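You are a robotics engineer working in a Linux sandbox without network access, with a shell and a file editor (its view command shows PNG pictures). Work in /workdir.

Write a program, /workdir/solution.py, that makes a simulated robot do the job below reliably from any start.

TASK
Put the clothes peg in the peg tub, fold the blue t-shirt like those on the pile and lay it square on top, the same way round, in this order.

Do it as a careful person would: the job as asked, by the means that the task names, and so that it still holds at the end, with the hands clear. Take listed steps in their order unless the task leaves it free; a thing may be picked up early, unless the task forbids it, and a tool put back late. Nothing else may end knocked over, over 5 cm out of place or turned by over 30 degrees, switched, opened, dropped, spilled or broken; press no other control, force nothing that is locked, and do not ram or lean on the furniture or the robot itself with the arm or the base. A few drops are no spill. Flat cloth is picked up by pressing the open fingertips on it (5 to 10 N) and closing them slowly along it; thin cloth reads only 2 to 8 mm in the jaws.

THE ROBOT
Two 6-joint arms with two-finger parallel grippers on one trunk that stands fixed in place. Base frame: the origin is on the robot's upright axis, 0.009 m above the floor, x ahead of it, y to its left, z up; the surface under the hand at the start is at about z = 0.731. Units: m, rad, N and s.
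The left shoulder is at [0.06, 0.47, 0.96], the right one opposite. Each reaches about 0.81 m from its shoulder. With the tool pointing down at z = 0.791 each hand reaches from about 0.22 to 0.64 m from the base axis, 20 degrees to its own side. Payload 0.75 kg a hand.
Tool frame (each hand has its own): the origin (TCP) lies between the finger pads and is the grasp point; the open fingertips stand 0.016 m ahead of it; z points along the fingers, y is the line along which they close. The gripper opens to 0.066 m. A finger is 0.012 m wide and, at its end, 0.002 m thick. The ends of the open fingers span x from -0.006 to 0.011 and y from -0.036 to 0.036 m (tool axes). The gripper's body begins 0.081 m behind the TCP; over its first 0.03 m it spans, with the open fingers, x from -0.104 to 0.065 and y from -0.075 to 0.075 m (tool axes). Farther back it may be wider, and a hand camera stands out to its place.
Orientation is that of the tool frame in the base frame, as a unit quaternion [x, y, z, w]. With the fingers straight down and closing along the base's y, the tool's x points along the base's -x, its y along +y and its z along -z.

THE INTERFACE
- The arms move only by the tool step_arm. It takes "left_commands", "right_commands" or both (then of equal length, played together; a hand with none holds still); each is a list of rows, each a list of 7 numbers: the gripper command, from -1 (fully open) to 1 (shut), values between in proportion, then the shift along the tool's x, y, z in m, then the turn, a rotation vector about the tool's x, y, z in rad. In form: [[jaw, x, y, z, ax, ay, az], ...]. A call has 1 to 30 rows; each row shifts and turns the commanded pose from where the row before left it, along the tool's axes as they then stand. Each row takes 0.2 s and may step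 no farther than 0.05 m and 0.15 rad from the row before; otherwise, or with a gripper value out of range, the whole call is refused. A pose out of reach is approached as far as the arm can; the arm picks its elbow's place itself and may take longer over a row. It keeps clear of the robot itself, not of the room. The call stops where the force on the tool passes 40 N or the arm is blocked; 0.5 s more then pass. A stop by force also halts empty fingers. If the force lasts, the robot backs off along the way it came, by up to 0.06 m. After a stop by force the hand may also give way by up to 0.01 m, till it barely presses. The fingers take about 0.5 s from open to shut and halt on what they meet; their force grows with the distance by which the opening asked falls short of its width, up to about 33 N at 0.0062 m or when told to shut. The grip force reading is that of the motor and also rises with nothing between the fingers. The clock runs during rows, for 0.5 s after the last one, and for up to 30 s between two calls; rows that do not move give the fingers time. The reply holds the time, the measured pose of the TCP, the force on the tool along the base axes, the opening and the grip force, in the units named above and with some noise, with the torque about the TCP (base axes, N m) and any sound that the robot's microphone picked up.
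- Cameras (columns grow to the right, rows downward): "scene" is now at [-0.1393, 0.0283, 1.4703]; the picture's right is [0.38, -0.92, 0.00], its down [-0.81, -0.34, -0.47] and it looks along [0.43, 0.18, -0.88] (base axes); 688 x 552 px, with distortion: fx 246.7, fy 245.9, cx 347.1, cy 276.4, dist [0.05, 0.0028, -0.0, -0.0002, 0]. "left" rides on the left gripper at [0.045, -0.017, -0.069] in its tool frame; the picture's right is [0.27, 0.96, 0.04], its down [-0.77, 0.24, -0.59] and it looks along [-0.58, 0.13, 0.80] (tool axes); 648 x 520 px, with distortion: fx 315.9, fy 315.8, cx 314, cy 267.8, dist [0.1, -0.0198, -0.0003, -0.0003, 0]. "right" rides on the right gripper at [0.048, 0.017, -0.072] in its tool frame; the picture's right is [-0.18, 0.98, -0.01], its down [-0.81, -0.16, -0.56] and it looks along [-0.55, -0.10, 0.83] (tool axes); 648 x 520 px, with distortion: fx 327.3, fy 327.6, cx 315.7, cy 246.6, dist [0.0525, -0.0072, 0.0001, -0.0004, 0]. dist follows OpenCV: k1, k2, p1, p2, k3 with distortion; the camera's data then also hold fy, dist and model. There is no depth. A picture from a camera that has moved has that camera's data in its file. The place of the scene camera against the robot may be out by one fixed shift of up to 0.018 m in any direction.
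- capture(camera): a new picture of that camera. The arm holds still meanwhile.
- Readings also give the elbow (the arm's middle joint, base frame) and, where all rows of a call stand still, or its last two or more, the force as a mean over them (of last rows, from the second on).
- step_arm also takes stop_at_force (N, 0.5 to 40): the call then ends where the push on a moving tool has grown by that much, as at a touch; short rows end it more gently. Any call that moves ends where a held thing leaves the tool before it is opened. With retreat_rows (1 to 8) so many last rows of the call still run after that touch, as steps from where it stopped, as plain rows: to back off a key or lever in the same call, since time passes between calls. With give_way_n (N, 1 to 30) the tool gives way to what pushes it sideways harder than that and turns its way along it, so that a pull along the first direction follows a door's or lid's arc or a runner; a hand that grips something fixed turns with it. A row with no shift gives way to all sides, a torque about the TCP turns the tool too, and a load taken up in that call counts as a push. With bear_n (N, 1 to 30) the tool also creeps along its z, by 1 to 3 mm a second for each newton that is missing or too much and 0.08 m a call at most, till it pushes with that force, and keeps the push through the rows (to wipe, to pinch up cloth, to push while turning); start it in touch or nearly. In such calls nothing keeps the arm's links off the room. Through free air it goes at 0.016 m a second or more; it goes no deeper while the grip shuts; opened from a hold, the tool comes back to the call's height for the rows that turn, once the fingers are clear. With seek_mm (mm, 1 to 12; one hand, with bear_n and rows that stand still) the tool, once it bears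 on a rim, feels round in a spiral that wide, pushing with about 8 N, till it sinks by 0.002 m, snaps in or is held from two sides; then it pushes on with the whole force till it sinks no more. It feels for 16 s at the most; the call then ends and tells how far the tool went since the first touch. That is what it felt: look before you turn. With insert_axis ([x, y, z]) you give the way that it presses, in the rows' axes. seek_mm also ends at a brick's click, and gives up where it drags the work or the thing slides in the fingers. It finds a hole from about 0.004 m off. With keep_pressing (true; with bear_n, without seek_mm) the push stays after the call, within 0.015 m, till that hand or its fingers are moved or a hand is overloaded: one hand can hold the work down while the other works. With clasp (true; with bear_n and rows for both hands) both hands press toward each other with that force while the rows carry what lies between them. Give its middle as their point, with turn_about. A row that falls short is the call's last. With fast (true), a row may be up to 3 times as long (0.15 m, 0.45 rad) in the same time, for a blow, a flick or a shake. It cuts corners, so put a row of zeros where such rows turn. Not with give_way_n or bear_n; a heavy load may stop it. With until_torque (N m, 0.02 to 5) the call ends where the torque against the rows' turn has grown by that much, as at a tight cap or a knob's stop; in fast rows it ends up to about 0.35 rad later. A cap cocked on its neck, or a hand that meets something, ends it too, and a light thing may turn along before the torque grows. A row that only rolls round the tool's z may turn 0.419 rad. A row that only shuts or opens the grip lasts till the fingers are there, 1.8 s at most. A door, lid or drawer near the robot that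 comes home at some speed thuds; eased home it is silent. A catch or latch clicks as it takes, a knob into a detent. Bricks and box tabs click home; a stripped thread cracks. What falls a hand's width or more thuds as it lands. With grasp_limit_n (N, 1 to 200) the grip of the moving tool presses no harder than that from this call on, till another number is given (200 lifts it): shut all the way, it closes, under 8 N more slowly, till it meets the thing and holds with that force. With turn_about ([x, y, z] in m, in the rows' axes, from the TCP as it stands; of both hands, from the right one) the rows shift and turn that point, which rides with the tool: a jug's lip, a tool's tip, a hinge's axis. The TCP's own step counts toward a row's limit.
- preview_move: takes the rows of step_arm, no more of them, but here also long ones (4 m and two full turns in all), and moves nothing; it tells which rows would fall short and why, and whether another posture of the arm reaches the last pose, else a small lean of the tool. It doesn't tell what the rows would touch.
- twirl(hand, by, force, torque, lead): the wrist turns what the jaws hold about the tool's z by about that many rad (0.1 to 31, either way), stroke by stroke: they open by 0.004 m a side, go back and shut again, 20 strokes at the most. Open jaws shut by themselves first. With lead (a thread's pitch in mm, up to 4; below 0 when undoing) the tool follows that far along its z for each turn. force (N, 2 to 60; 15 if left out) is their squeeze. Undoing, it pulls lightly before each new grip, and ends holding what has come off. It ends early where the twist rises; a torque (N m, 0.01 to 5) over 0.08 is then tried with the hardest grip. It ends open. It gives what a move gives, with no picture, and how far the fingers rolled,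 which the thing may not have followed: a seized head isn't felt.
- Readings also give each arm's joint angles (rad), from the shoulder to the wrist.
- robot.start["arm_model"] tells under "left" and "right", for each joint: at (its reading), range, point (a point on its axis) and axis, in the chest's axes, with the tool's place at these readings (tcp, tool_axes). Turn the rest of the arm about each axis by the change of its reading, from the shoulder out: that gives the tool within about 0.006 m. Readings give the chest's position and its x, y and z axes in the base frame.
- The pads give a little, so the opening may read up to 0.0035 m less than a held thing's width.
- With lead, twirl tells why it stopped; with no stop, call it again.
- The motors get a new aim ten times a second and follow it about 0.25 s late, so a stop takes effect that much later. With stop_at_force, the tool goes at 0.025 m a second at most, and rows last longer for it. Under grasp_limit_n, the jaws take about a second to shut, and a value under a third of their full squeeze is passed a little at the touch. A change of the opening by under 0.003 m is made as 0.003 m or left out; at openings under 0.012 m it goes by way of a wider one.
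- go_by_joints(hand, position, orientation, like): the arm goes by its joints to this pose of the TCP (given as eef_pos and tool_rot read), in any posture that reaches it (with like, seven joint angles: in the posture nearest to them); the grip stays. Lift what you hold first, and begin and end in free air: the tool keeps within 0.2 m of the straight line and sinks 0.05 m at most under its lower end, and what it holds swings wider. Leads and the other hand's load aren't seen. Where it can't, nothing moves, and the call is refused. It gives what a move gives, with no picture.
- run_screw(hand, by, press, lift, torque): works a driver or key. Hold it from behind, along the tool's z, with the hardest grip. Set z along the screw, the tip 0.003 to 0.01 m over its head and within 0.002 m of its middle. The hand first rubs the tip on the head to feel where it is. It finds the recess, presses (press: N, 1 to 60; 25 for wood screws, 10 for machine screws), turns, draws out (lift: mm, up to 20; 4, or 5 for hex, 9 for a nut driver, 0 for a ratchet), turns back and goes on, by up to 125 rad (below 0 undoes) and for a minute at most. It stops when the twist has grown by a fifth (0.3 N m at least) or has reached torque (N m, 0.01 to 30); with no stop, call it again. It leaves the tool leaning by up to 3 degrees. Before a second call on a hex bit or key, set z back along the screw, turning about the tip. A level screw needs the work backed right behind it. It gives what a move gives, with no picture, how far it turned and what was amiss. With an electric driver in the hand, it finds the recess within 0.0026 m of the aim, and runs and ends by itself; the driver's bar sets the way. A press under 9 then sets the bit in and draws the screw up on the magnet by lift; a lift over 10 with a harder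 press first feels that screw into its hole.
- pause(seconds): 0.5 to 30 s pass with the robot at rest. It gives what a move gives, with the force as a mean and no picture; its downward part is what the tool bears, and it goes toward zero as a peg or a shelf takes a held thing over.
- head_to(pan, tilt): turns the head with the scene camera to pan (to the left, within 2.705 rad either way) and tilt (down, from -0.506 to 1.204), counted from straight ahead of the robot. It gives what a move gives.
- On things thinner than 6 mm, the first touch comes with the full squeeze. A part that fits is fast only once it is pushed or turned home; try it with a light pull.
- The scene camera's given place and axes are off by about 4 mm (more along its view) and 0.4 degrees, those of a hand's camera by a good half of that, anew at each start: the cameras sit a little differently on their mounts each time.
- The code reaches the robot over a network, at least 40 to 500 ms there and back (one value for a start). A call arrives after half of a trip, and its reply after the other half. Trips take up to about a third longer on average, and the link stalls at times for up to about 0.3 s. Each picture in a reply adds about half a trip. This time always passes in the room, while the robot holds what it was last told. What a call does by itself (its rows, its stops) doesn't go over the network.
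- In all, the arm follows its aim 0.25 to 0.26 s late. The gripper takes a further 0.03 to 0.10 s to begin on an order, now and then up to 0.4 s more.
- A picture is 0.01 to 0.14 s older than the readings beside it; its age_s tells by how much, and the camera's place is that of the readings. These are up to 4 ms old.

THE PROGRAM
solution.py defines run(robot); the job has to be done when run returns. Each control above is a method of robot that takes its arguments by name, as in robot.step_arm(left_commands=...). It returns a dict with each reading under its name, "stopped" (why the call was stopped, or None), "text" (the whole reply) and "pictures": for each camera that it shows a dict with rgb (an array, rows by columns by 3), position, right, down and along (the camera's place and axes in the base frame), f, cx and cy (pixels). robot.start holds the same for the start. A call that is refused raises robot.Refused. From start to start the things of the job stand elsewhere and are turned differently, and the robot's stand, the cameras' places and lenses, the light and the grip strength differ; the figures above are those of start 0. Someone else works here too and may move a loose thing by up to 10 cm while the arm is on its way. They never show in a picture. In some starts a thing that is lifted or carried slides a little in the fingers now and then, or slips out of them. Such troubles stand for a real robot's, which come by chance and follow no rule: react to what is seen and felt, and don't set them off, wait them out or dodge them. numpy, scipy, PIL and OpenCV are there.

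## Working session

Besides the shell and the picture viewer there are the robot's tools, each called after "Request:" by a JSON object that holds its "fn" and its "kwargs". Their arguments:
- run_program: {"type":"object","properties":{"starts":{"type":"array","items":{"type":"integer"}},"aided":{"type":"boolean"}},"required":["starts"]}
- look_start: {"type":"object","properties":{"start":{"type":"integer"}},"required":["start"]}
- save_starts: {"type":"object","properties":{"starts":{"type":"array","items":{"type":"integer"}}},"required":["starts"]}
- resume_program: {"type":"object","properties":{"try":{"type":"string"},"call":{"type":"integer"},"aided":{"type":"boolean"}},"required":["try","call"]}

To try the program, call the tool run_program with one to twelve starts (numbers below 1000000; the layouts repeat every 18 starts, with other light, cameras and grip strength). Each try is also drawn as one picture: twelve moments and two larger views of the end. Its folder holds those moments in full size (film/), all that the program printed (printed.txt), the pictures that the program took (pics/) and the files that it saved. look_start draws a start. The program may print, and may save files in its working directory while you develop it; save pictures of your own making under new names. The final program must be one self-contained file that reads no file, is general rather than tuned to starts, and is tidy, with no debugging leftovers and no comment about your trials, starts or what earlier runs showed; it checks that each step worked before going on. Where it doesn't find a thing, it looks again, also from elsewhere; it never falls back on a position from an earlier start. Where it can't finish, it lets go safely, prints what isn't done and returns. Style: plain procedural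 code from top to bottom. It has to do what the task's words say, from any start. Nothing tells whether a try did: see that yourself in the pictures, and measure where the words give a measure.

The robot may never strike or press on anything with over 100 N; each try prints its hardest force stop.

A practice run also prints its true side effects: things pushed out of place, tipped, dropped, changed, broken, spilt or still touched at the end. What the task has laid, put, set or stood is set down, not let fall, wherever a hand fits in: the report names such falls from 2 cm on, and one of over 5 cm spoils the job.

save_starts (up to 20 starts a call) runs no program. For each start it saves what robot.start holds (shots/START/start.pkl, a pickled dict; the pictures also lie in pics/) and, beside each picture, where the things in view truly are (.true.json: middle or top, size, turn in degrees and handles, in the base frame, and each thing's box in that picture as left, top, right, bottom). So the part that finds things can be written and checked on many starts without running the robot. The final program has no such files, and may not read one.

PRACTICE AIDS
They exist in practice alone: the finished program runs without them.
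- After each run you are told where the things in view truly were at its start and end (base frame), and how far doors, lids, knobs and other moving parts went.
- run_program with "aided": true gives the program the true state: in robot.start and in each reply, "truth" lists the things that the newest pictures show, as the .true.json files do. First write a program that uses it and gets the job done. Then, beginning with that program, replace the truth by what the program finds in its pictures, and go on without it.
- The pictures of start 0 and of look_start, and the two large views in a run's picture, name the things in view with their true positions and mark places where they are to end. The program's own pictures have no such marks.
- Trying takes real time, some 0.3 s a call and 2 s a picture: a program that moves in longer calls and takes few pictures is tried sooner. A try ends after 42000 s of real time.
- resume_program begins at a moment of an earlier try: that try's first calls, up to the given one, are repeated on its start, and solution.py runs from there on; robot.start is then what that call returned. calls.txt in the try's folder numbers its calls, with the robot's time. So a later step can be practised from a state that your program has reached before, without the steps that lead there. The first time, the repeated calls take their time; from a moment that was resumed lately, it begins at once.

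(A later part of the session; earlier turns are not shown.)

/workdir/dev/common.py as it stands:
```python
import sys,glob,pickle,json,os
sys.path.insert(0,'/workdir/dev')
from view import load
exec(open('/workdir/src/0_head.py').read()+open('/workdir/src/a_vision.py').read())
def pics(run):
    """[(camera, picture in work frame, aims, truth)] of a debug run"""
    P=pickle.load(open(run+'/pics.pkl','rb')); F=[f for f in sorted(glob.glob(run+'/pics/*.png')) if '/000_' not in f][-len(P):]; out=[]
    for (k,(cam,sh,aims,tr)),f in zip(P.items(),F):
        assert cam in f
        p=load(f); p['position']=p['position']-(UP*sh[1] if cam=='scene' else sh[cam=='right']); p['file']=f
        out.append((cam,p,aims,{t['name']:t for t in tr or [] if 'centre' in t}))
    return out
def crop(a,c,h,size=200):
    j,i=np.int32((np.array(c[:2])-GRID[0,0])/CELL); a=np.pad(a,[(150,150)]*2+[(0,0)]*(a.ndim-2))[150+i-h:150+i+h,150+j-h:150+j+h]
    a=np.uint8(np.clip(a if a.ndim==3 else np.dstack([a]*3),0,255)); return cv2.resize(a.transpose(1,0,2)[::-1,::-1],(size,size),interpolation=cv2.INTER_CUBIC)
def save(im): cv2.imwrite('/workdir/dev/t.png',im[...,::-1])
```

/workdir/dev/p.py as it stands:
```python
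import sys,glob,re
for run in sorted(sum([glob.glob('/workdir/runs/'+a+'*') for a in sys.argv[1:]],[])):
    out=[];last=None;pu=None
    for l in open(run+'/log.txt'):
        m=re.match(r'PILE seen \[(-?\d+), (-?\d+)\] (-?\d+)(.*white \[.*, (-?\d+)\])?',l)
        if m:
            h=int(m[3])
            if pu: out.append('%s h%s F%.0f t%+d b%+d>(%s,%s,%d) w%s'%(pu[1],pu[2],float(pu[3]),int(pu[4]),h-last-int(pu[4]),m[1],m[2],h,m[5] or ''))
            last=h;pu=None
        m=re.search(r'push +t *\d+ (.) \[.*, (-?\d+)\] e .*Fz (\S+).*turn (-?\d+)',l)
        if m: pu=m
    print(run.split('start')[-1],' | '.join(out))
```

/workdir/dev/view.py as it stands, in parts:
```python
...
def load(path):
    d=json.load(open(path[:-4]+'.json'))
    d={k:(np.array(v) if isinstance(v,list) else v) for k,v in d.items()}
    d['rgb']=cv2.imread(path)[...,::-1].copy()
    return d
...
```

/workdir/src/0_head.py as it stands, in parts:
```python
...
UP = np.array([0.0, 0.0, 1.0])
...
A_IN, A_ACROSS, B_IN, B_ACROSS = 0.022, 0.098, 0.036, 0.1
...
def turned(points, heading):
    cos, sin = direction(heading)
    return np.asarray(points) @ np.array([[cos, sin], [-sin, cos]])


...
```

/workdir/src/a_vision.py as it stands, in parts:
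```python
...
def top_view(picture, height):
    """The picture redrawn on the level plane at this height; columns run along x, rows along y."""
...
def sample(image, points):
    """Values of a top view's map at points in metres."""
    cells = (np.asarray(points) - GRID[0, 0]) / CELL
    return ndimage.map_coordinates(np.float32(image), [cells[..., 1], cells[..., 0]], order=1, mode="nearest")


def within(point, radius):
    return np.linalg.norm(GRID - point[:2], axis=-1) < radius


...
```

```bash
cd /workdir; cat src/d_fold.py; cat src/z_debug.py
```

```text
# ---------------------------------------------------------------- the pile

def pile_arc(pile, goal):
    """The turn and the leftward length of the gentle arc on which the pile, going sideways, ends most like the goal."""
    way = goal["middle"] - pile["middle"]
    turns = np.linspace(-1, 1, 41) * PUSH_CURVE * np.linalg.norm(way)
    misses = way @ direction(pile["heading"] + turns / 2)
    turn = turns[np.argmin(np.hypot(misses / 0.015, (pile["heading"] + turns - goal["heading"]) / 7))]
    return turn, way @ direction(pile["heading"] + turn / 2 + 90)


def along_arc(pile, turn, length):
    return {"middle": pile["middle"] + length * direction(pile["heading"] + turn / 2 + 90),
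            "heading": pile["heading"] + turn}


def on_pile(pile, points):
    """Table places of points given from the pile's middle: toward the collar, and to the left of that."""
    return pile["middle"] + turned(points, pile["heading"])


def push_path(pile, turn, length, gap):
    """Poses of two fingers against the pile's side, this far from its middle, while it goes along an arc."""
    side = np.sign(length)
    contact = (0.01 * np.radians(turn) / length, -side * gap)
    places = [along_arc(pile, share * turn, share * length) for share in np.linspace(0, 1, 10)]
    return np.array([pose(on_pile(place, contact), PUSH_HEIGHT, place["heading"] + side * PILE_SIDE_NORMAL, PUSH_LEAN)
                     for place in places])


def push(arm, path):
    """Comes down beside the pile and follows the path as far as the hand reaches; gives its last pose on it."""
    forward = np.array([*direction(path[0, 3]), 0, 0, 0, 0])
    path = path - [0, 0, 0, arm["twist"], 0, 0]
    begin = path[0] - 0.04 * forward
    move([arm], [raised(begin, 0.16), raised(begin, 0.02)], opening=WIDE)
    trim(arm)
    move([arm], [begin, begin + 0.02 * forward], step=0.01)
    trim(arm)
    reach = max(PUSH_REACH, np.linalg.norm(from_shoulder(arm, path[0])) + 0.025)
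    move([arm], [aim for aim in path if np.linalg.norm(from_shoulder(arm, aim)) < reach], stop_at_force=25)
    show("push", [arm], "turn %.0f" % (arm["aim"][3] - path[0, 3]))  #DBG
    end = arm["aim"]
    move([arm], [raised(end - 0.03 * forward, height) for height in (0.006, 0.14)])
    park([arm])
    return end


def slide_pile(arms, finder, goal):
    """Slides the pile sideways to the goal in short pushes, looking after each; gives where it then lies."""
    left, right = arms
    pile, gap = seek(arms, "pile", finder), 0.096
    for _ in range(10):
        turn, length = pile_arc(pile, goal)
        piles(pile)  #DBG
        if goal["leeway"][0] < -length < goal["leeway"][1]:
            return pile
        pushes = np.ceil(abs(length) / LONGEST_PUSH)
        path = push_path(pile, turn / pushes, length / pushes, gap)
        arm = right if length > 0 or reachable(right, path[0] + [0, 0.02, 0, 0, 0, 0]) else left
        end = push(arm, path)
        pile = seek(arms, "pile", finder)
        # The pile's side lines up with the fingers, which shows how far the hand is truly turned from its reading.
        twist = pile["heading"] + np.sign(length) * PILE_SIDE_NORMAL - end[3]
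        arm["twist"] += 0.8 * (np.clip(twist, -12, 12) - arm["twist"])
        gap += 0.7 * (np.clip((pile["middle"] - end[:2]) @ direction(end[3] + twist), 0.075, 0.12) - gap)
    raise RuntimeError("the pile could not be slid to its place")


def home_spot(right, pile):
    """The pile's own place, a little farther out if a shirt on it would touch the robot's stand there."""
    nearest = on_pile(pile, [(-0.125, 0.085), (-0.125, -0.085)])[:, 0].min() + right["shift"][0]
    return {**pile, "middle": pile["middle"] + [np.clip(STAND_CLEARANCE - nearest, 0, 0.024), 0], "leeway": (-0.03, 0.015)}


def work_spot(left, pile):
    """The nearest place for the pile in which the left hand reaches beyond its right edge."""
    spot = along_arc(pile, *pile_arc(pile, PILE_WORK_SPOT))
    while np.linalg.norm(from_shoulder(left, on_pile(spot, (0.06, -0.12)))) > WORK_REACH and spot["middle"][1] < 0:
        spot = along_arc(spot, 0, 0.005)
    return {**spot, "leeway": (-0.015, 0.1)}


# ---------------------------------------------------------------- the shirt

def pinch(arms, aims, opening, force):
    """Presses the open fingertips on the cloth and closes them, trying again where they stay empty."""
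    move(arms, [[raised(aim, height) for aim in aims] for height in (0.09, 0.03)], opening=opening)
    hands = arms
    for _ in range(4):
        press(hands, force)
        set_jaws(hands, 0)
        show("close", hands)  #DBG
        for arm in hands:
            arm["push"] = 0
        move(hands, [raised(arm["aim"], 0.022) for arm in hands], step=0.01)
        show("raise", hands)  #DBG
        hands = [arm for arm in hands if not holds(arm)]
        if not hands:
            return
        force += 1.5
        set_jaws(hands, opening)
    raise RuntimeError("the cloth could not be pinched up")


def carry(arms, path, step=0.035):
    move(arms, path, step=step)
    show("carry", arms)  #DBG
    if not all(holds(arm) for arm in arms):
        raise RuntimeError("the t-shirt slipped out of a hand")


def hands_on_line(middle, half, height, heading, leans=(0, 0), roll=0):
    """Poses of the left and the right hand at the ends of a line, closing across it."""
    ends = (middle + side * half * direction(heading) for side in (1, -1))
    return np.array([pose(end, height, heading, lean) + [0, 0, 0, 0, *(roll * direction(heading - 90))]
                     for end, lean in zip(ends, leans)])


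def let_go(arms):
    set_jaws(arms, RELEASE)
    apart = 0.02 * direction(arms[0]["aim"][3])
    move(arms, [arm["aim"] + [*(arm["sign"] * apart + 0.03 * direction(arm["aim"][3] + 90) * (ROLL > 0)), 0.08, 0, 0, 0] for arm in arms], step=0.025)
    park(arms)


def fold_in_half(arms, shirt, edge):
    """Lifts the shirt by its middle, turns it a quarter round and lays it down with the collar half on top."""
    middle, heading, half = on_shirt(shirt, (HALF_FOLD, 0)), shirt["heading"] - 90, HALF_FOLD_GRIP
    move(arms, hands_on_line(middle, half + 0.03, 0.18, heading))
    pinch(arms, hands_on_line(middle, half, 0, heading), 0.045, 9)
    half += 0.002
    way_down = [hands_on_line(edge + [0, back], half, height, 0) for back, height in HALF_FOLD_PATH]
    carry(arms, [hands_on_line(middle, half, 0.29, heading), hands_on_line(edge + [0, 0.1], half, 0.3, 20), way_down[0]])
    carry(arms, way_down[1:], 0.025)
    set_jaws(arms, 0.03)
    rise(arms, 0.07)
    park(arms)


def fold_sides_onto_pile(arms, shirt, pile):
    """Hangs the halved shirt from a side's fold line and lays it to and fro on the pile, so both sides end below."""
    at_shoulder, at_fold = on_shirt(shirt, [(2 * HALF_FOLD - A_IN, A_ACROSS), (HALF_FOLD + B_IN, B_ACROSS)])
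    middle, heading = (at_shoulder + at_fold) / 2, heading_of(at_shoulder - at_fold)
    half = np.linalg.norm(at_shoulder - at_fold) / 2
    move(arms, hands_on_line(middle, half + 0.05, 0.18, heading, (-5, 22)))
    pinch(arms, hands_on_line(middle, half, 0, heading, (-5, 22)), OPENING, 11)
    carry(arms, [hands_on_line(middle, half, 0.06, heading, (-5, 22)),
                 hands_on_line(middle + [0.04, -0.01], half, 0.26, heading, (0, 28)),
                 hands_on_line(middle + [0.07, -0.04], half, 0.41, 65, (0, 30))])
    lay(arms, pile, half)
    let_go(arms)


def over_pile(pile, half, along, across, height, turn, slope):
    point = on_pile(pile, (along, across))
    run, climb = half * direction(slope)
    poses = hands_on_line(point, run, PILE_HEIGHT + height, pile["heading"] + turn, (0, 28))
    return [raised(poses[0], -climb), raised(poses[1], climb)]


def lay(arms, pile, half):
    stretch = 0.006
    for place in SIDE_FOLD_PATH:
        carry(arms, over_pile(pile, half + stretch, *place), 0.025)
        # A taut fold line holds the soft arms back a little.
        lag = 2 * (half + stretch) - np.linalg.norm(fingertips(arms[0]) - fingertips(arms[1]))
        log("lag", mm(stretch), mm(lag))  #DBG
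        stretch = np.clip(stretch + 0.35 * (TAUT_LAG - lag), -0.005, 0.022)
    verdict(arms, "held")  #DBG


def fold_shirt(arms):
    pile = seek(arms, "pile", find_pile)
    shirt = seek(arms, "blue t-shirt", lambda picture: find_shirt(picture, SHIRT_OUTLINE))
    spot, home = work_spot(arms[0], pile), home_spot(arms[1], pile)
    edge = np.array([0.4, on_pile(spot, mirrored(PILE_OUTLINE))[:, 1].max() + 0.04])
    log("shirt", shirt["hem"].round(3), *(round(shirt[k], 2) for k in ("heading", "scale", "match")), "spot", spot, "edge", edge, "shifts", [a["shift"] for a in arms])  #DBG
    fold_in_half(arms, shirt, edge)
    pile = slide_pile(arms, find_pile, spot)
    mark(arms, "half", (home, pile))  #DBG
    lay_on_pile(arms, home, pile)


def lay_on_pile(arms, home, pile):
    shirt = seek(arms, "blue t-shirt", lambda picture: find_shirt(picture, halved_outline()))
    log("halved", on_shirt(shirt, (0.435, 0)), *(round(shirt[k], 2) for k in ("heading", "scale", "match")), DBG.get("truth", {}).get("blue t-shirt", {}).get("neck"))  #DBG
    fold_sides_onto_pile(arms, shirt, pile)
    verdict(arms, 'laid')  #DBG
    mark(arms, "laid", (home, pile))  #DBG
    packet = seek(arms, "folded t-shirt", find_packet)
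    slide_pile(arms, lambda picture: find_covered_pile(picture, pile, packet), home)
    verdict(arms, 'end')  #DBG


def run(robot):
    arms = [new_arm(robot, "left"), new_arm(robot, "right")]
    try:
        robot.head_to(**HEAD_POSE)
        park(arms)
        for arm in arms[::-1]:
            calibrate(arm, arms)
            park([arm])
        put_peg_in_tub(arms)
        mark(arms, "peg", None)  #DBG
        fold_shirt(arms)
    except RuntimeError as trouble:
        print("Not done:", trouble)
        log("FAILED", trouble)  #DBG


import os, pickle, time, traceback
START = int(os.getcwd().split('start')[-1]); DBG = {'calls': 0}
mm = lambda a: np.round(np.array(a, float) * 1000).astype(int).tolist()
def log(*a):
    with open('log.txt', 'a') as f, np.printoptions(precision=3, suppress=True): print(*a, file=f)
def show(tag, arms, *extra):
    for a in arms:
        aim = into_reach(a, a['aim'])
        log('%3d %-6s t%3.0f %s' % (DBG['calls'], tag, a['reply']['time_s'], a['side'][0]), mm(fingertips(a)), 'e', mm(fingertips(a) - a['aim'][:3]), 'ln%.0f' % np.linalg.norm(aim[4:]), 'Fz', reading(a, 'ft_force')[2], 'mx%.2f' % tool_pose(a)[1].inv().apply(reading(a, 'moment'))[0], 'w %.1f' % (1000 * reading(a, 'gripper_width')), *extra)
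def note(arms, r):
    for l in r['text'].split('\n'):
        if not l.startswith(('left_', 'right_', 'chest', 'head', 'time_s', 'left joints', 'right joints', 'stops so far')):
            log('    !', DBG['calls'], l.replace('out of reach, approached as far as the arm can', 'short')); show('!', arms)
def mark(arms, name, data):
    pickle.dump((DBG['last_move'], [{k: v for k, v in a.items() if k not in ('robot', 'reply')} for a in arms], data), open(name + '.pkl', 'wb'))
    log('mark', name, DBG['last_move'], 't', arms[0]['reply']['time_s'], 'wall', round(time.time() - DBG['t0']))
    if name == globals().get('STOP'): raise SystemExit
def peek(arms):
    look(arms)
def hang(arms):
    look(arms); t = DBG.get('truth', {}).get('blue t-shirt')
    if t:
        a, b = [fingertips(a) + a['shift'] for a in arms]; c, h = (a + b) / 2, heading_of(a - b) - 90
        f = lambda q: mm(np.concatenate([turned((np.array(q) - c)[..., :2], -h), (np.array(q) - c)[..., 2:]], -1))
        log('HANG', f(t['corners']), 'own', f(t['own_corners']))
def piles(pile):
    T = DBG.get('truth', {}); y, w = T.get('folded yellow t-shirt'), T.get('folded white t-shirt')
    log('PILE seen', mm(pile['middle']), pile['heading'], *(('true', mm(y['centre'][:2]), y['yaw'] + 90, 'white', mm(np.subtract(w['centre'], y['centre'])[:2]), w['yaw'] - y['yaw']) if y and w else ()))
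def verdict(arms, tag):
    look(arms); T = DBG.get('truth', {}); t, p = T.get('blue t-shirt'), T.get('folded yellow t-shirt')
    if t and p:
        f = lambda q: mm(turned(np.array(q)[..., :2] - p['centre'][:2], -p['yaw'] - 90))
        log('TRUE', tag, f(t['corners']), 'neck', f(t['neck']), 'own', f(t['own_corners']), 'top', mm(t['top_z'] - p['foot_top_z'][1]))
class Spy:
    def __init__(s, r): s.r, s.start, s.Refused = r, r.start, r.Refused
    def __getattr__(s, n):
        def f(**k):
            r = getattr(s.r, n)(**k); DBG['calls'] += 1
            if n == 'step_arm': DBG['last_move'] = DBG['calls']
            if n == 'capture':
                DBG.setdefault('truth', {}).update({t['name']: t for t in r.get('truth', []) if 'centre' in t})
                DBG.setdefault('pics', {})[DBG['calls']] = (k['camera'], [a['shift'].copy() for a in DBG['arms']], [a['aim'].copy() for a in DBG['arms']], r.get('truth'))
                pickle.dump(DBG['pics'], open('pics.pkl', 'wb'))
            return r
        return f
real_run, real_new_arm = run, new_arm
def new_arm(robot, side):
    DBG.setdefault('arms', []).append(real_new_arm(robot, side)); return DBG['arms'][-1]
def run(robot):
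    DBG['t0'] = time.time(); robot = Spy(robot)
    globals().update(VARIANTS.get(START, {})); log('variant', VARIANTS.get(START))
    try:
        if STATE:
            DBG['calls'], arms, data = pickle.loads(STATE); DBG['arms'] = arms
            for a in arms: a.update(robot=robot, reply=robot.start)
            resumed(arms, data)
        else:
            real_run(robot)
    except SystemExit: pass
    except Exception: log('CRASH', traceback.format_exc()[-700:])
    log('end wall', round(time.time() - DBG['t0']))
    if globals().get('TURN_AWAY', True):
        robot.capture(camera='scene'); robot.head_to(pan=2.5, tilt=0); robot.capture(camera='scene')
```

```bash
cd /workdir; for s in 324 325 326 328 329 330 332 333 334 338 339; do echo -n "$s "; grep -o "'U': [^]]*]" runs/029_start$s/log.txt; done; echo "lag, B_IN, arc, final h, release, along"; cat runs/029_start341/log.txt | cut -c1-200 | tail -30; cat dev/m.py
```

```text
324 'U': [1, 1, -1, 1, 1, 1]
325 'U': [-1, 1, 1, -1, 1, 1]
326 'U': [1, -1, 1, 1, -1, 1]
328 'U': [-1, 1, -1, 1, 1, -1]
329 'U': [-1, -1, 1, -1, 1, 1]
330 'U': [-1, -1, -1, 1, -1, 1]
332 'U': [1, -1, -1, -1, 1, -1]
333 'U': [1, 1, -1, -1, -1, 1]
334 'U': [1, 1, 1, -1, -1, -1]
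338 'U': [-1, 1, 1, 1, -1, -1]
339 'U': [1, -1, 1, 1, 1, -1]
lag, B_IN, arc, final h, release, along
variant {'U': [-1, -1, -1, -1, -1, -1], 'TAUT_LAG': np.float64(0.009), 'B_IN': np.float64(0.036), 'RELEASE': np.float64(0.02), 'SIDE_FOLD_PATH': ((-0.024, 0.075, 0.37, 3, 4), (-0.024, 0.06, 0.32, 3, 4
  6 press  t  9 r [423, 4, 11] e [-4, 1, 3] ln10 Fz 12.4 mx0.12 w 66.0 12/-0.3
cal right 0.7489 None [0.391 0.025]
 13 press  t 20 r [417, -1, 2] e [-2, -4, -5] ln10 Fz 6.2 mx0.01 w 66.0 5/-0.0 5/-0.0
cal right 0.7488 None [0.39  0.026]
 21 press  t 31 r [418, 1, 2] e [-2, -3, -3] ln10 Fz 7.0 mx0.10 w 66.0 7/-0.3
cal right 0.7489 None [0.392 0.029]
 32 press  t 45 l [419, 2, 8] e [-1, -2, 0] ln11 Fz 7.4 mx0.09 w 66.0 8/1.0 8/1.0 9/0.7 6/0.7 6/-0.4
cal left 0.7456 None [0.397 0.02 ]
 43 press  t 60 l [421, 4, 2] e [0, 1, 0] ln11 Fz 6.1 mx0.11 w 66.0 3/0.5 4/0.5 6/0.9 4/0.5 6/-0.2
cal left 0.7459 None [0.4   0.019]
 54 press  t 73 l [422, 5, 2] e [0, 3, -3] ln11 Fz 6.1 mx0.07 w 66.0 4/0.6 6/0.7 4/0.3 7/0.8 6/0.6 6/-0.2
cal left 0.7458 None [0.401 0.019]
    ! looking again for peg tub
    ! looking again for peg tub
FAILED the peg tub was not found
end wall 285
"""m.py RUNPREFIX.. : packet outline in the pile's frame right after the lay"""
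exec(open('/workdir/dev/common.py').read())
import ast
S=int(os.environ.get('S',220)); ims=[]; D=[]
for run in sorted(sum([glob.glob('/workdir/runs/'+a+'*') for a in sys.argv[1:]],[])):
    if not os.path.exists(run+'/laid.pkl'): print(run,'no lay'); continue
    P=pics(run); K=list(pickle.load(open(run+'/pics.pkl','rb'))); b,_,(home,pile)=pickle.load(open(run+'/laid.pkl','rb'))
    p=[p for k,p in zip(K,P) if p[0]=='scene' and k>b][0]
    v=top_view(p[1],.058); m=shirt_mask(v); m=ndimage.binary_fill_holes(m|ndimage.binary_dilation(find_packet(p[1])&(tint(v,RED,GREEN)>.12),iterations=2)&find_packet(p[1])); q=turned(GRID[m]-pile['middle'],-pile['heading'])*1000
    L=open(run+'/log.txt').read(); var=re.search('variant (.*)',L)[1]; top=re.search('TRUE laid.*top (.*)',L); top=int(top[1]) if top else 0
    ed=lambda ax,c:(lambda z:(z.min(),z.max()) if len(z) else (0,0))(q[abs(q[:,ax]-c)<8,1-ax])
    sides=np.array([ed(0,c) for c in(-80,-10,65)]); ends=np.array([ed(1,c) for c in(-50,0,60)])
    fill=len(q)*4/np.prod(cv2.minAreaRect(np.float32(q))[1]); pr=find_print(top_view(p[1],.07),ndimage.binary_dilation(m))
    o=(tint(v,RED,BLUE)>.25)&m; pr=turned(GRID[o].mean(0)-pile['middle'],-pile['heading'])*1000
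    row=np.r_[sides[:,0],sides[:,1],ends[:,0],ends[:,1],pr,fill*100,top]; D.append((run,var,row)); r=np.int32(row.round())
    print(run.split('start')[-1],'R',r[:3],'L',r[3:6],'N',r[6:9],'F',r[9:12],'pr',r[12:14],'fill',r[14],'top',top,'neck',(re.search(r'TRUE laid.*neck (.*?\])',L) or '  ')[1],''.join('0+-'[u] for u in ast.literal_eval(re.search(r"'U': (.*?\])",var)[1])) if "'U'" in var else '')
    g=np.linspace(.15,-.15,S); pts=pile['middle']+turned(np.stack(np.meshgrid(g,g,indexing='ij'),-1),pile['heading'])
    im=np.uint8(np.clip(np.dstack([sample(v[...,c],pts) for c in range(3)]),0,255)); f=lambda x:int((.15-x)/.3*S)
    cv2.rectangle(im,(f(.0945),f(.1145)),(f(-.0945),f(-.1145)),(255,255,255),1); cv2.putText(im,run.split('start')[-1]+' %d'%top,(4,16),0,.55,(255,255,255),2); ims.append(im)
A=np.array([d[2] for d in D]); print('mean',np.int32(A.mean(0).round()),'\nsd  ',np.int32(A.std(0).round())); pickle.dump(D,open('/tmp/m.pkl','wb'))
C=int(os.environ.get('C',6)); ims+=[0*ims[0]]*(-len(ims)%C); save(np.vstack([np.hstack(ims[i:i+C]) for i in range(0,len(ims),C)]))
```

```bash
cd /workdir; python3 dev/p.py 029 | cut -c1-260; ls runs/029_start341 runs/029_start341/pics
```

```text
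324 r h10 F-0 t-5 b+1>(388,-198,7) w-1 | r h9 F1 t-5 b-1>(382,-96,1) w-1 | l h10 F2 t+5 b+2>(396,-196,8) w1 | r h17 F6 t+0 b-1>(410,-299,7) w14 | r h10 F1 t+1 b-2>(416,-328,6) w13
325 r h10 F-0 t-7 b+8>(354,-188,15) w3 | r h10 F1 t-6 b+1>(340,-102,10) w3 | l h10 F1 t+2 b-2>(357,-197,10) w4 | r h10 F-0 t+4 b+1>(379,-300,15) w8
326 r h10 F1 t+1 b+4>(368,-260,-1) w-6 | r h9 F1 t-1 b+1>(374,-178,-1) w-4 | r h9 F-1 t-1 b+0>(378,-96,-2) w-4 | l h10 F0 t-2 b+5>(382,-177,1) w-1 | r h13 F1 t-6 b+1>(380,-254,-4) w-3 | r h15 F4 t-4 b+0>(371,-342,-8) w-5
328 r h11 F1 t+4 b+4>(376,-246,-1) w-3 | r h8 F2 t+1 b+0>(380,-166,0) w-2 | r h7 F2 t+1 b+0>(384,-80,1) w-2 | l h10 F1 t-3 b+4>(390,-157,2) w2 | l h8 F1 t-1 b+1>(391,-175,2) w2 | r h14 F3 t-6 b+4>(396,-244,0) w7 | r h13 F3 t-7 b+4>(397,-334,-3) w9
329 r h10 F1 t+3 b+3>(384,-276,-2) w-2 | r h12 F3 t+2 b+0>(386,-186,0) w0 | r h10 F2 t+2 b+0>(388,-90,2) w0 | l h13 F4 t-4 b+3>(396,-173,1) w5 | r h9 F-1 t-6 b+3>(399,-273,-2) w3 | r h9 F-2 t-6 b+1>(391,-358,-7) w-1
330 r h12 F2 t+0 b-1>(364,-280,-5) w-3 | r h11 F1 t+1 b-1>(376,-188,-5) w-2 | r h10 F0 t+2 b-1>(386,-90,-4) w-2 | l h13 F2 t-1 b+5>(387,-173,0) w16 | r h8 F-2 t-6 b+8>(389,-295,2) w17 | r h9 F-0 t-6 b+2>(383,-372,-2) w13
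332 r h12 F2 t-6 b+7>(308,-284,4) w1 | r h9 F0 t-6 b+2>(308,-204,0) w-1 | r h9 F1 t-6 b+0>(314,-126,-6) w-1 | l h8 F0 t+3 b+0>(311,-206,-3) w-3 | r h12 F0 t+3 b+0>(310,-281,0) w3 | r h13 F6 t+3 b+0>(317,-362,3) w6
333 r h9 F2 t+3 b-2>(422,-224,0) w-3 | r h9 F0 t+5 b-1>(424,-144,4) w0 | r h9 F2 t+5 b+0>(418,-74,9) w0 | l h10 F1 t-5 b-2>(426,-151,2) w0 | l h6 F-0 t-1 b+0>(427,-177,1) w-1 | l h10 F4 t-1 b+2>(427,-202,2) w0 | r h17 F3 t-6 b-1>(422,-305,-5) w7 | r h11 F-0 t+
334 r h9 F1 t+5 b-2>(444,-256,5) w3 | r h15 F2 t+7 b-1>(436,-162,11) w1 | r h12 F1 t+7 b+0>(414,-70,18) w1 | l h10 F-0 t-7 b-2>(439,-167,9) w5 | l h6 F7 t-1 b+0>(443,-190,8) w5 | l h10 F8 t-1 b+2>(451,-207,9) w6 | l h8 F1 t+0 b+0>(451,-207,9) w6 | l h10 F2 t-1
338 r h9 F1 t+3 b-4>(342,-328,-15) w-7 | r h10 F2 t+6 b-1>(372,-202,-10) w-3 | r h10 F2 t+6 b+1>(384,-98,-3) w-3 | l h17 F4 t-3 b+4>(389,-195,-2) w6 | r h8 F1 t-8 b+5>(383,-322,-5) w3 | r h9 F-1 t-7 b+0>(369,-425,-12) w-3
339 r h7 F-1 t-3 b+4>(336,-280,0) w1 | r h10 F1 t-6 b+1>(344,-192,-5) w-3 | r h9 F0 t-6 b-1>(358,-108,-12) w-3 | l h9 F1 t+4 b-1>(347,-183,-9) w-4 | r h6 F-0 t+4 b+1>(338,-276,-4) w0 | r h10 F-1 t+3 b-2>(337,-357,-3) w2
341 
runs/029_start341:
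calls.txt
film
film.png
log.txt
pics
pics.pkl
printed.txt
solution.py

runs/029_start341/pics:
000_left.json
000_left.png
000_right.json
000_right.png
000_scene.json
000_scene.png
003_scene.json
003_scene.png
005_right.json
005_right.png
010_scene.json
010_scene.png
012_right.json
012_right.png
019_scene.json
019_scene.png
021_right.json
021_right.png
030_scene.json
030_scene.png
032_left.json
032_left.png
042_scene.json
042_scene.png
044_left.json
044_left.png
055_scene.json
055_scene.png
057_left.json
057_left.png
069_scene.json
069_scene.png
072_scene.json
072_scene.png
076_scene.json
076_scene.png
078_scene.json
078_scene.png
080_scene.json
080_scene.png
```

```bash
cd /workdir; cat dev/common.py; ls dev; ls shots | wc -l; ls runs | wc -l; python3 -c "
from PIL import Image
a=Image.open('runs/029_start341/pics/003_scene.png'); print(a.size); a.crop((100,100,620,460)).resize((1300,900)).save('dev/t.png')"
```

```text
import sys,glob,pickle,json,os
sys.path.insert(0,'/workdir/dev')
from view import load
exec(open('/workdir/src/0_head.py').read()+open('/workdir/src/a_vision.py').read())
def pics(run):
    """[(camera, picture in work frame, aims, truth)] of a debug run"""
    P=pickle.load(open(run+'/pics.pkl','rb')); F=[f for f in sorted(glob.glob(run+'/pics/*.png')) if '/000_' not in f][-len(P):]; out=[]
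    for (k,(cam,sh,aims,tr)),f in zip(P.items(),F):
        assert cam in f
        p=load(f); p['position']=p['position']-(UP*sh[1] if cam=='scene' else sh[cam=='right']); p['file']=f
        out.append((cam,p,aims,{t['name']:t for t in tr or [] if 'centre' in t}))
    return out
def crop(a,c,h,size=200):
    j,i=np.int32((np.array(c[:2])-GRID[0,0])/CELL); a=np.pad(a,[(150,150)]*2+[(0,0)]*(a.ndim-2))[150+i-h:150+i+h,150+j-h:150+j+h]
    a=np.uint8(np.clip(a if a.ndim==3 else np.dstack([a]*3),0,255)); return cv2.resize(a.transpose(1,0,2)[::-1,::-1],(size,size),interpolation=cv2.INTER_CUBIC)
def save(im): cv2.imwrite('/workdir/dev/t.png',im[...,::-1])
b.py
common.py
cu.py
dry.py
fit.py
g.sh
h.py
kin.py
lg.sh
lib0.py
lib1.py
lib2.py
lib3.py
m.py
mk.py
ov.py
ov0.png
ov1.png
p.py
planB.py
planC.py
planD.py
planH.py
planN.py
planQ.py
planU.py
sag.py
stiff.py
t.png
tv.py
v.py
view.py
vn.py
80
127
(688, 552)
```

View /workdir/dev/t.png

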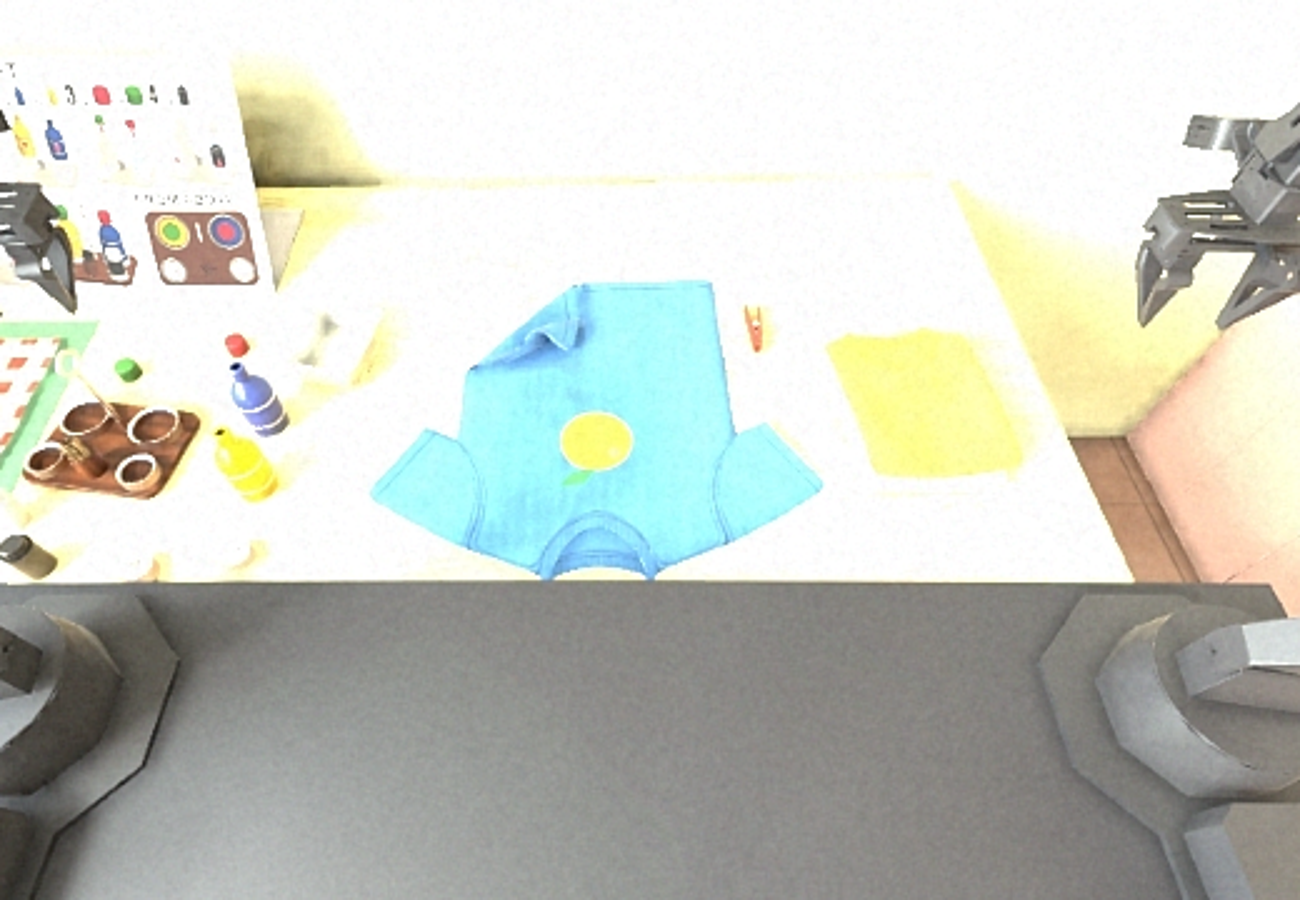

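```bash
cd /workdir; python3 -c "
from PIL import Image
import glob,json
F=['000_scene','003_scene','069_scene','072_scene','076_scene','080_scene','005_right','032_left']
im=Image.new('RGB',(4*344,2*276))
for i,f in enumerate(F): im.paste(Image.open('runs/029_start341/pics/'+f+'.png').resize((344,276)),(i%4*344,i//4*276))
im.save('dev/t.png'); print(json.load(open('runs/029_start341/pics/003_scene.json')))"
cat > /tmp/s.py <<'E'
exec(open('/workdir/dev/common.py').read())
R=[]
for run in sorted(glob.glob('/workdir/runs/02[0-9]*')):
    F=sorted(glob.glob(run+'/pics/*scene.png'))
    if len(F)<2: continue
    o=[]
    for f in F[:2]:
        p=load(f); p['position']=p['position']-UP*.74; v=top_view(p,0); a=within(np.array([.66,-.2]),.05)
        o.append(np.int32(np.median(v[a],0)).tolist())
    R.append((o[1],o[0],run[-12:]))
for r in sorted(R,key=lambda r:-sum(r[0]))[:12]+sorted(R,key=lambda r:-sum(r[0]))[-5:]: print(r)
print(len(R))
E
python3 /tmp/s.py
```

```text
{'position': [-0.123, -0.0001, 1.4808], 'right': [-0.0016, -1.0, 0.0], 'down': [-0.8125, 0.0013, -0.5829], 'along': [0.5829, -0.0009, -0.8126], 'f': 301.0, 'cx': 342.3, 'cy': 272.7, 'fy': 300.1, 'dist': [0.0347, -0.0129, 0.0017, -0.0014, 0], 'model': 'radial', 'age_s': 0.122}
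([255, 255, 255], [253, 253, 247], '029_start341')
([249, 180, 155], [154, 117, 105], '021_start189')
([252, 207, 125], [79, 71, 62], '026_start280')
([240, 186, 137], [230, 177, 131], '027_start289')
([224, 187, 149], [192, 160, 127], '027_start305')
([245, 190, 122], [70, 62, 48], '025_start266')
([229, 186, 136], [229, 185, 135], '026_start271')
([247, 170, 127], [221, 156, 117], '026_start286')
([234, 179, 131], [75, 64, 53], '027_start293')
([237, 174, 131], [151, 121, 106], '023_start222')
([222, 179, 139], [220, 178, 138], '028_start313')
([206, 172, 151], [48, 48, 46], '023_start228')
([148, 108, 85], [40, 36, 32], '023_start216')
([143, 121, 77], [61, 89, 74], '029_start338')
([151, 109, 77], [147, 106, 75], '024_start235')
([139, 118, 68], [101, 88, 57], '029_start329')
([136, 105, 77], [123, 93, 68], '022_start202')
90
```

View /workdir/dev/t.png

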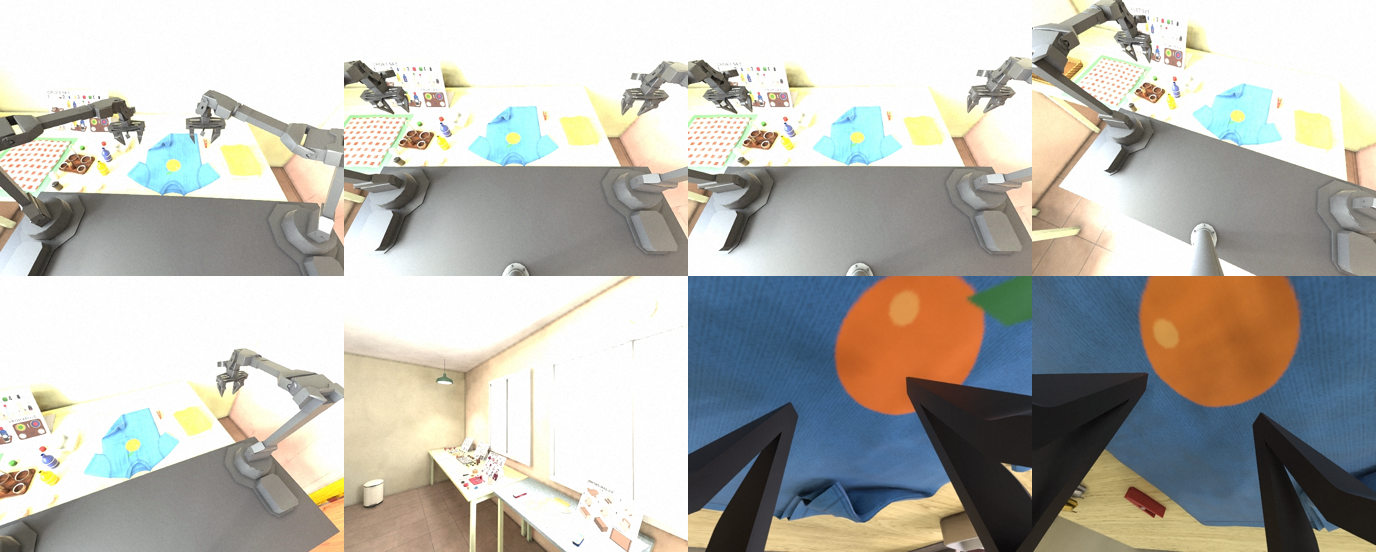

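```bash
cd /workdir
cat > dev/hd.py <<'E'
"""hd.py RUNPREFIX.. : packet while still held"""
exec(open('/workdir/dev/common.py').read())
S=int(os.environ.get('S',260)); ims=[]
for run in sorted(sum([glob.glob('/workdir/runs/'+a+'*') for a in sys.argv[1:]],[])):
    if not os.path.exists(run+'/laid.pkl'): continue
    P=pics(run); K=list(pickle.load(open(run+'/pics.pkl','rb'))); b,_,(home,pile)=pickle.load(open(run+'/laid.pkl','rb'))
    p=[p for k,p in zip(K,P) if p[0]=='scene' and k<b][-1]
    v=top_view(p[1],.058); R=.2
    g=np.linspace(R,-R,S); pts=pile['middle']+turned(np.stack(np.meshgrid(g,g,indexing='ij'),-1),pile['heading'])
    im=np.uint8(np.clip(np.dstack([sample(v[...,c],pts) for c in range(3)]),0,255)); f=lambda x:int((R-x)/2/R*S)
    cv2.rectangle(im,(f(.0945),f(.1145)),(f(-.0945),f(-.1145)),(255,255,255),1); cv2.putText(im,run.split('start')[-1],(4,16),0,.55,(255,255,255),2); ims.append(im)
C=int(os.environ.get('C',6)); ims+=[0*ims[0]]*(-len(ims)%C); save(np.vstack([np.hstack(ims[i:i+C]) for i in range(0,len(ims),C)]))
E
python3 dev/hd.py 029
```

```text
(no output)
```

View /workdir/dev/t.png

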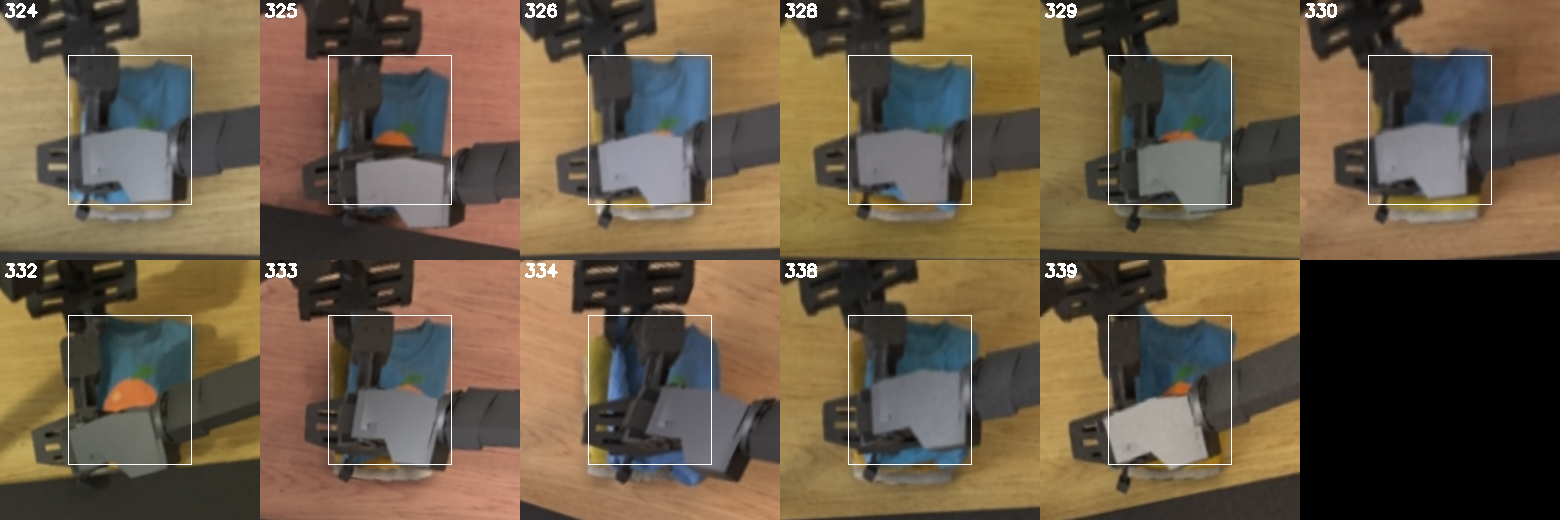

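```bash
cd /workdir; ls runs/029_start326/film; cat dev/cu.py; python3 -c "
from PIL import Image
import glob
for f in sorted(glob.glob('runs/029_start326/film/*'))[-3:]: print(f,Image.open(f).size)"; grep TRUE runs/029_start3{26,29,32,24,25}/log.txt | cut -c1-230
```

```text
00_0s.png
01_27s.png
02_45s.png
03_65s.png
04_88s.png
05_117s.png
06_145s.png
07_180s.png
08_222s.png
09_255s.png
10_272s.png
11_276s.png
import sys,glob,cv2,numpy as np,os
S=int(os.environ.get('S',330)); ims=[]
for run in sorted(sum([glob.glob('/workdir/runs/'+a+'*') for a in sys.argv[1:]],[])):
    for c in os.environ.get('K','left right').split():
        im=cv2.imread(sorted(glob.glob(f'{run}/pics/*_{c}.png'))[-1]); im=cv2.resize(im,(S,S*4//5),interpolation=cv2.INTER_AREA); cv2.putText(im,run.split('start')[-1]+c[0],(4,16),0,.55,(255,255,255),2); ims.append(im)
C=int(os.environ.get('C',4)); ims+=[0*ims[0]]*(-len(ims)%C)
cv2.imwrite('/workdir/dev/t.png',np.vstack([np.hstack(ims[i:i+C]) for i in range(0,len(ims),C)]))
runs/029_start326/film/09_255s.png (640, 400)
runs/029_start326/film/10_272s.png (640, 400)
runs/029_start326/film/11_276s.png (640, 400)
runs/029_start326/log.txt:TRUE held [[111, -96], [118, 48], [-93, 82], [-110, -82]] neck [111, 3] own [[89, 38], [72, -6], [31, 40], [1, -31]] top 58
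runs/029_start326/log.txt:TRUE laid [[111, -98], [91, 94], [-105, 78], [-110, -84]] neck [110, 1] own [[87, 38], [72, -7], [31, 40], [1, -32]] top 44
runs/029_start326/log.txt:TRUE end [[111, -101], [92, 91], [-103, 78], [-110, -84]] neck [111, -2] own [[88, 35], [72, -9], [31, 38], [1, -33]] top 44
runs/029_start329/log.txt:TRUE held [[-118, -79], [97, -100], [101, 62], [-116, 59]] neck [106, -12] own [[80, 36], [50, 0], [8, 27], [21, -37]] top 52
runs/029_start329/log.txt:TRUE laid [[-109, -92], [103, -96], [92, 86], [-112, 69]] neck [104, -15] own [[76, 32], [50, -1], [8, 27], [21, -38]] top 45
runs/029_start329/log.txt:TRUE end [[103, -99], [93, 83], [-111, 67], [-109, -94]] neck [104, -18] own [[76, 29], [50, -4], [9, 25], [22, -41]] top 45
runs/029_start332/log.txt:TRUE held [[107, -113], [109, 67], [-101, 66], [-119, -76]] neck [119, -9] own [[85, 29], [56, -11], [47, 23], [14, -45]] top 54
runs/029_start332/log.txt:TRUE laid [[107, -113], [106, 79], [-107, 74], [-120, -78]] neck [117, -6] own [[79, 29], [54, -10], [47, 23], [13, -45]] top 43
runs/029_start332/log.txt:TRUE end [[-119, -80], [108, -117], [106, 76], [-106, 72]] neck [118, -9] own [[79, 26], [54, -14], [47, 20], [13, -48]] top 43
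runs/029_start324/log.txt:TRUE held [[94, -105], [114, 47], [-111, 82], [-115, -71]] neck [101, 2] own [[67, 29], [86, -42], [31, 34], [0, -21]] top 59
runs/029_start324/log.txt:TRUE laid [[99, -101], [81, 96], [-116, 78], [-115, -73]] neck [100, 0] own [[64, 30], [86, -42], [31, 34], [0, -22]] top 53
runs/029_start324/log.txt:TRUE end [[-116, -76], [98, -103], [84, 89], [-114, 80]] neck [98, -3] own [[63, 28], [84, -45], [29, 32], [-1, -25]] top 53
runs/029_start325/log.txt:TRUE held [[79, -97], [113, 42], [-112, 90], [-145, -58]] neck [94, -7] own [[66, 32], [35, 7], [-14, 31], [-18, -21]] top 54
runs/029_start325/log.txt:TRUE laid [[-147, -60], [78, -98], [82, 89], [-118, 89]] neck [91, -9] own [[61, 32], [34, 6], [-14, 31], [-20, -24]] top 50
runs/029_start325/log.txt:TRUE end [[-147, -66], [80, -98], [79, 89], [-123, 84]] neck [90, -10] own [[60, 30], [32, 4], [-15, 28], [-20, -26]] top 48
```

```bash
cd /workdir; python3 -c "
from PIL import Image
import glob
im=Image.new('RGB',(1500,800))
for i,s in enumerate([326,329,332]):
    a=Image.open(f'runs/029_start{s}/film.png'); print(a.size); W,H=a.size
    b=a.crop((0,H-W*5//16,W,H)).resize((1000,312))
    im.paste(a.crop((0,H-W*5//16,W//2,H)).resize((500,312)),(i*500,0))
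    im.paste(a.crop((W//2,H-W*5//16,W,H)).resize((500,312)),(i*500,320))
im.crop((0,0,1500,640)).save('dev/t.png')"
```

```text
(1280, 1000)
(1280, 1000)
(1280, 1000)
```

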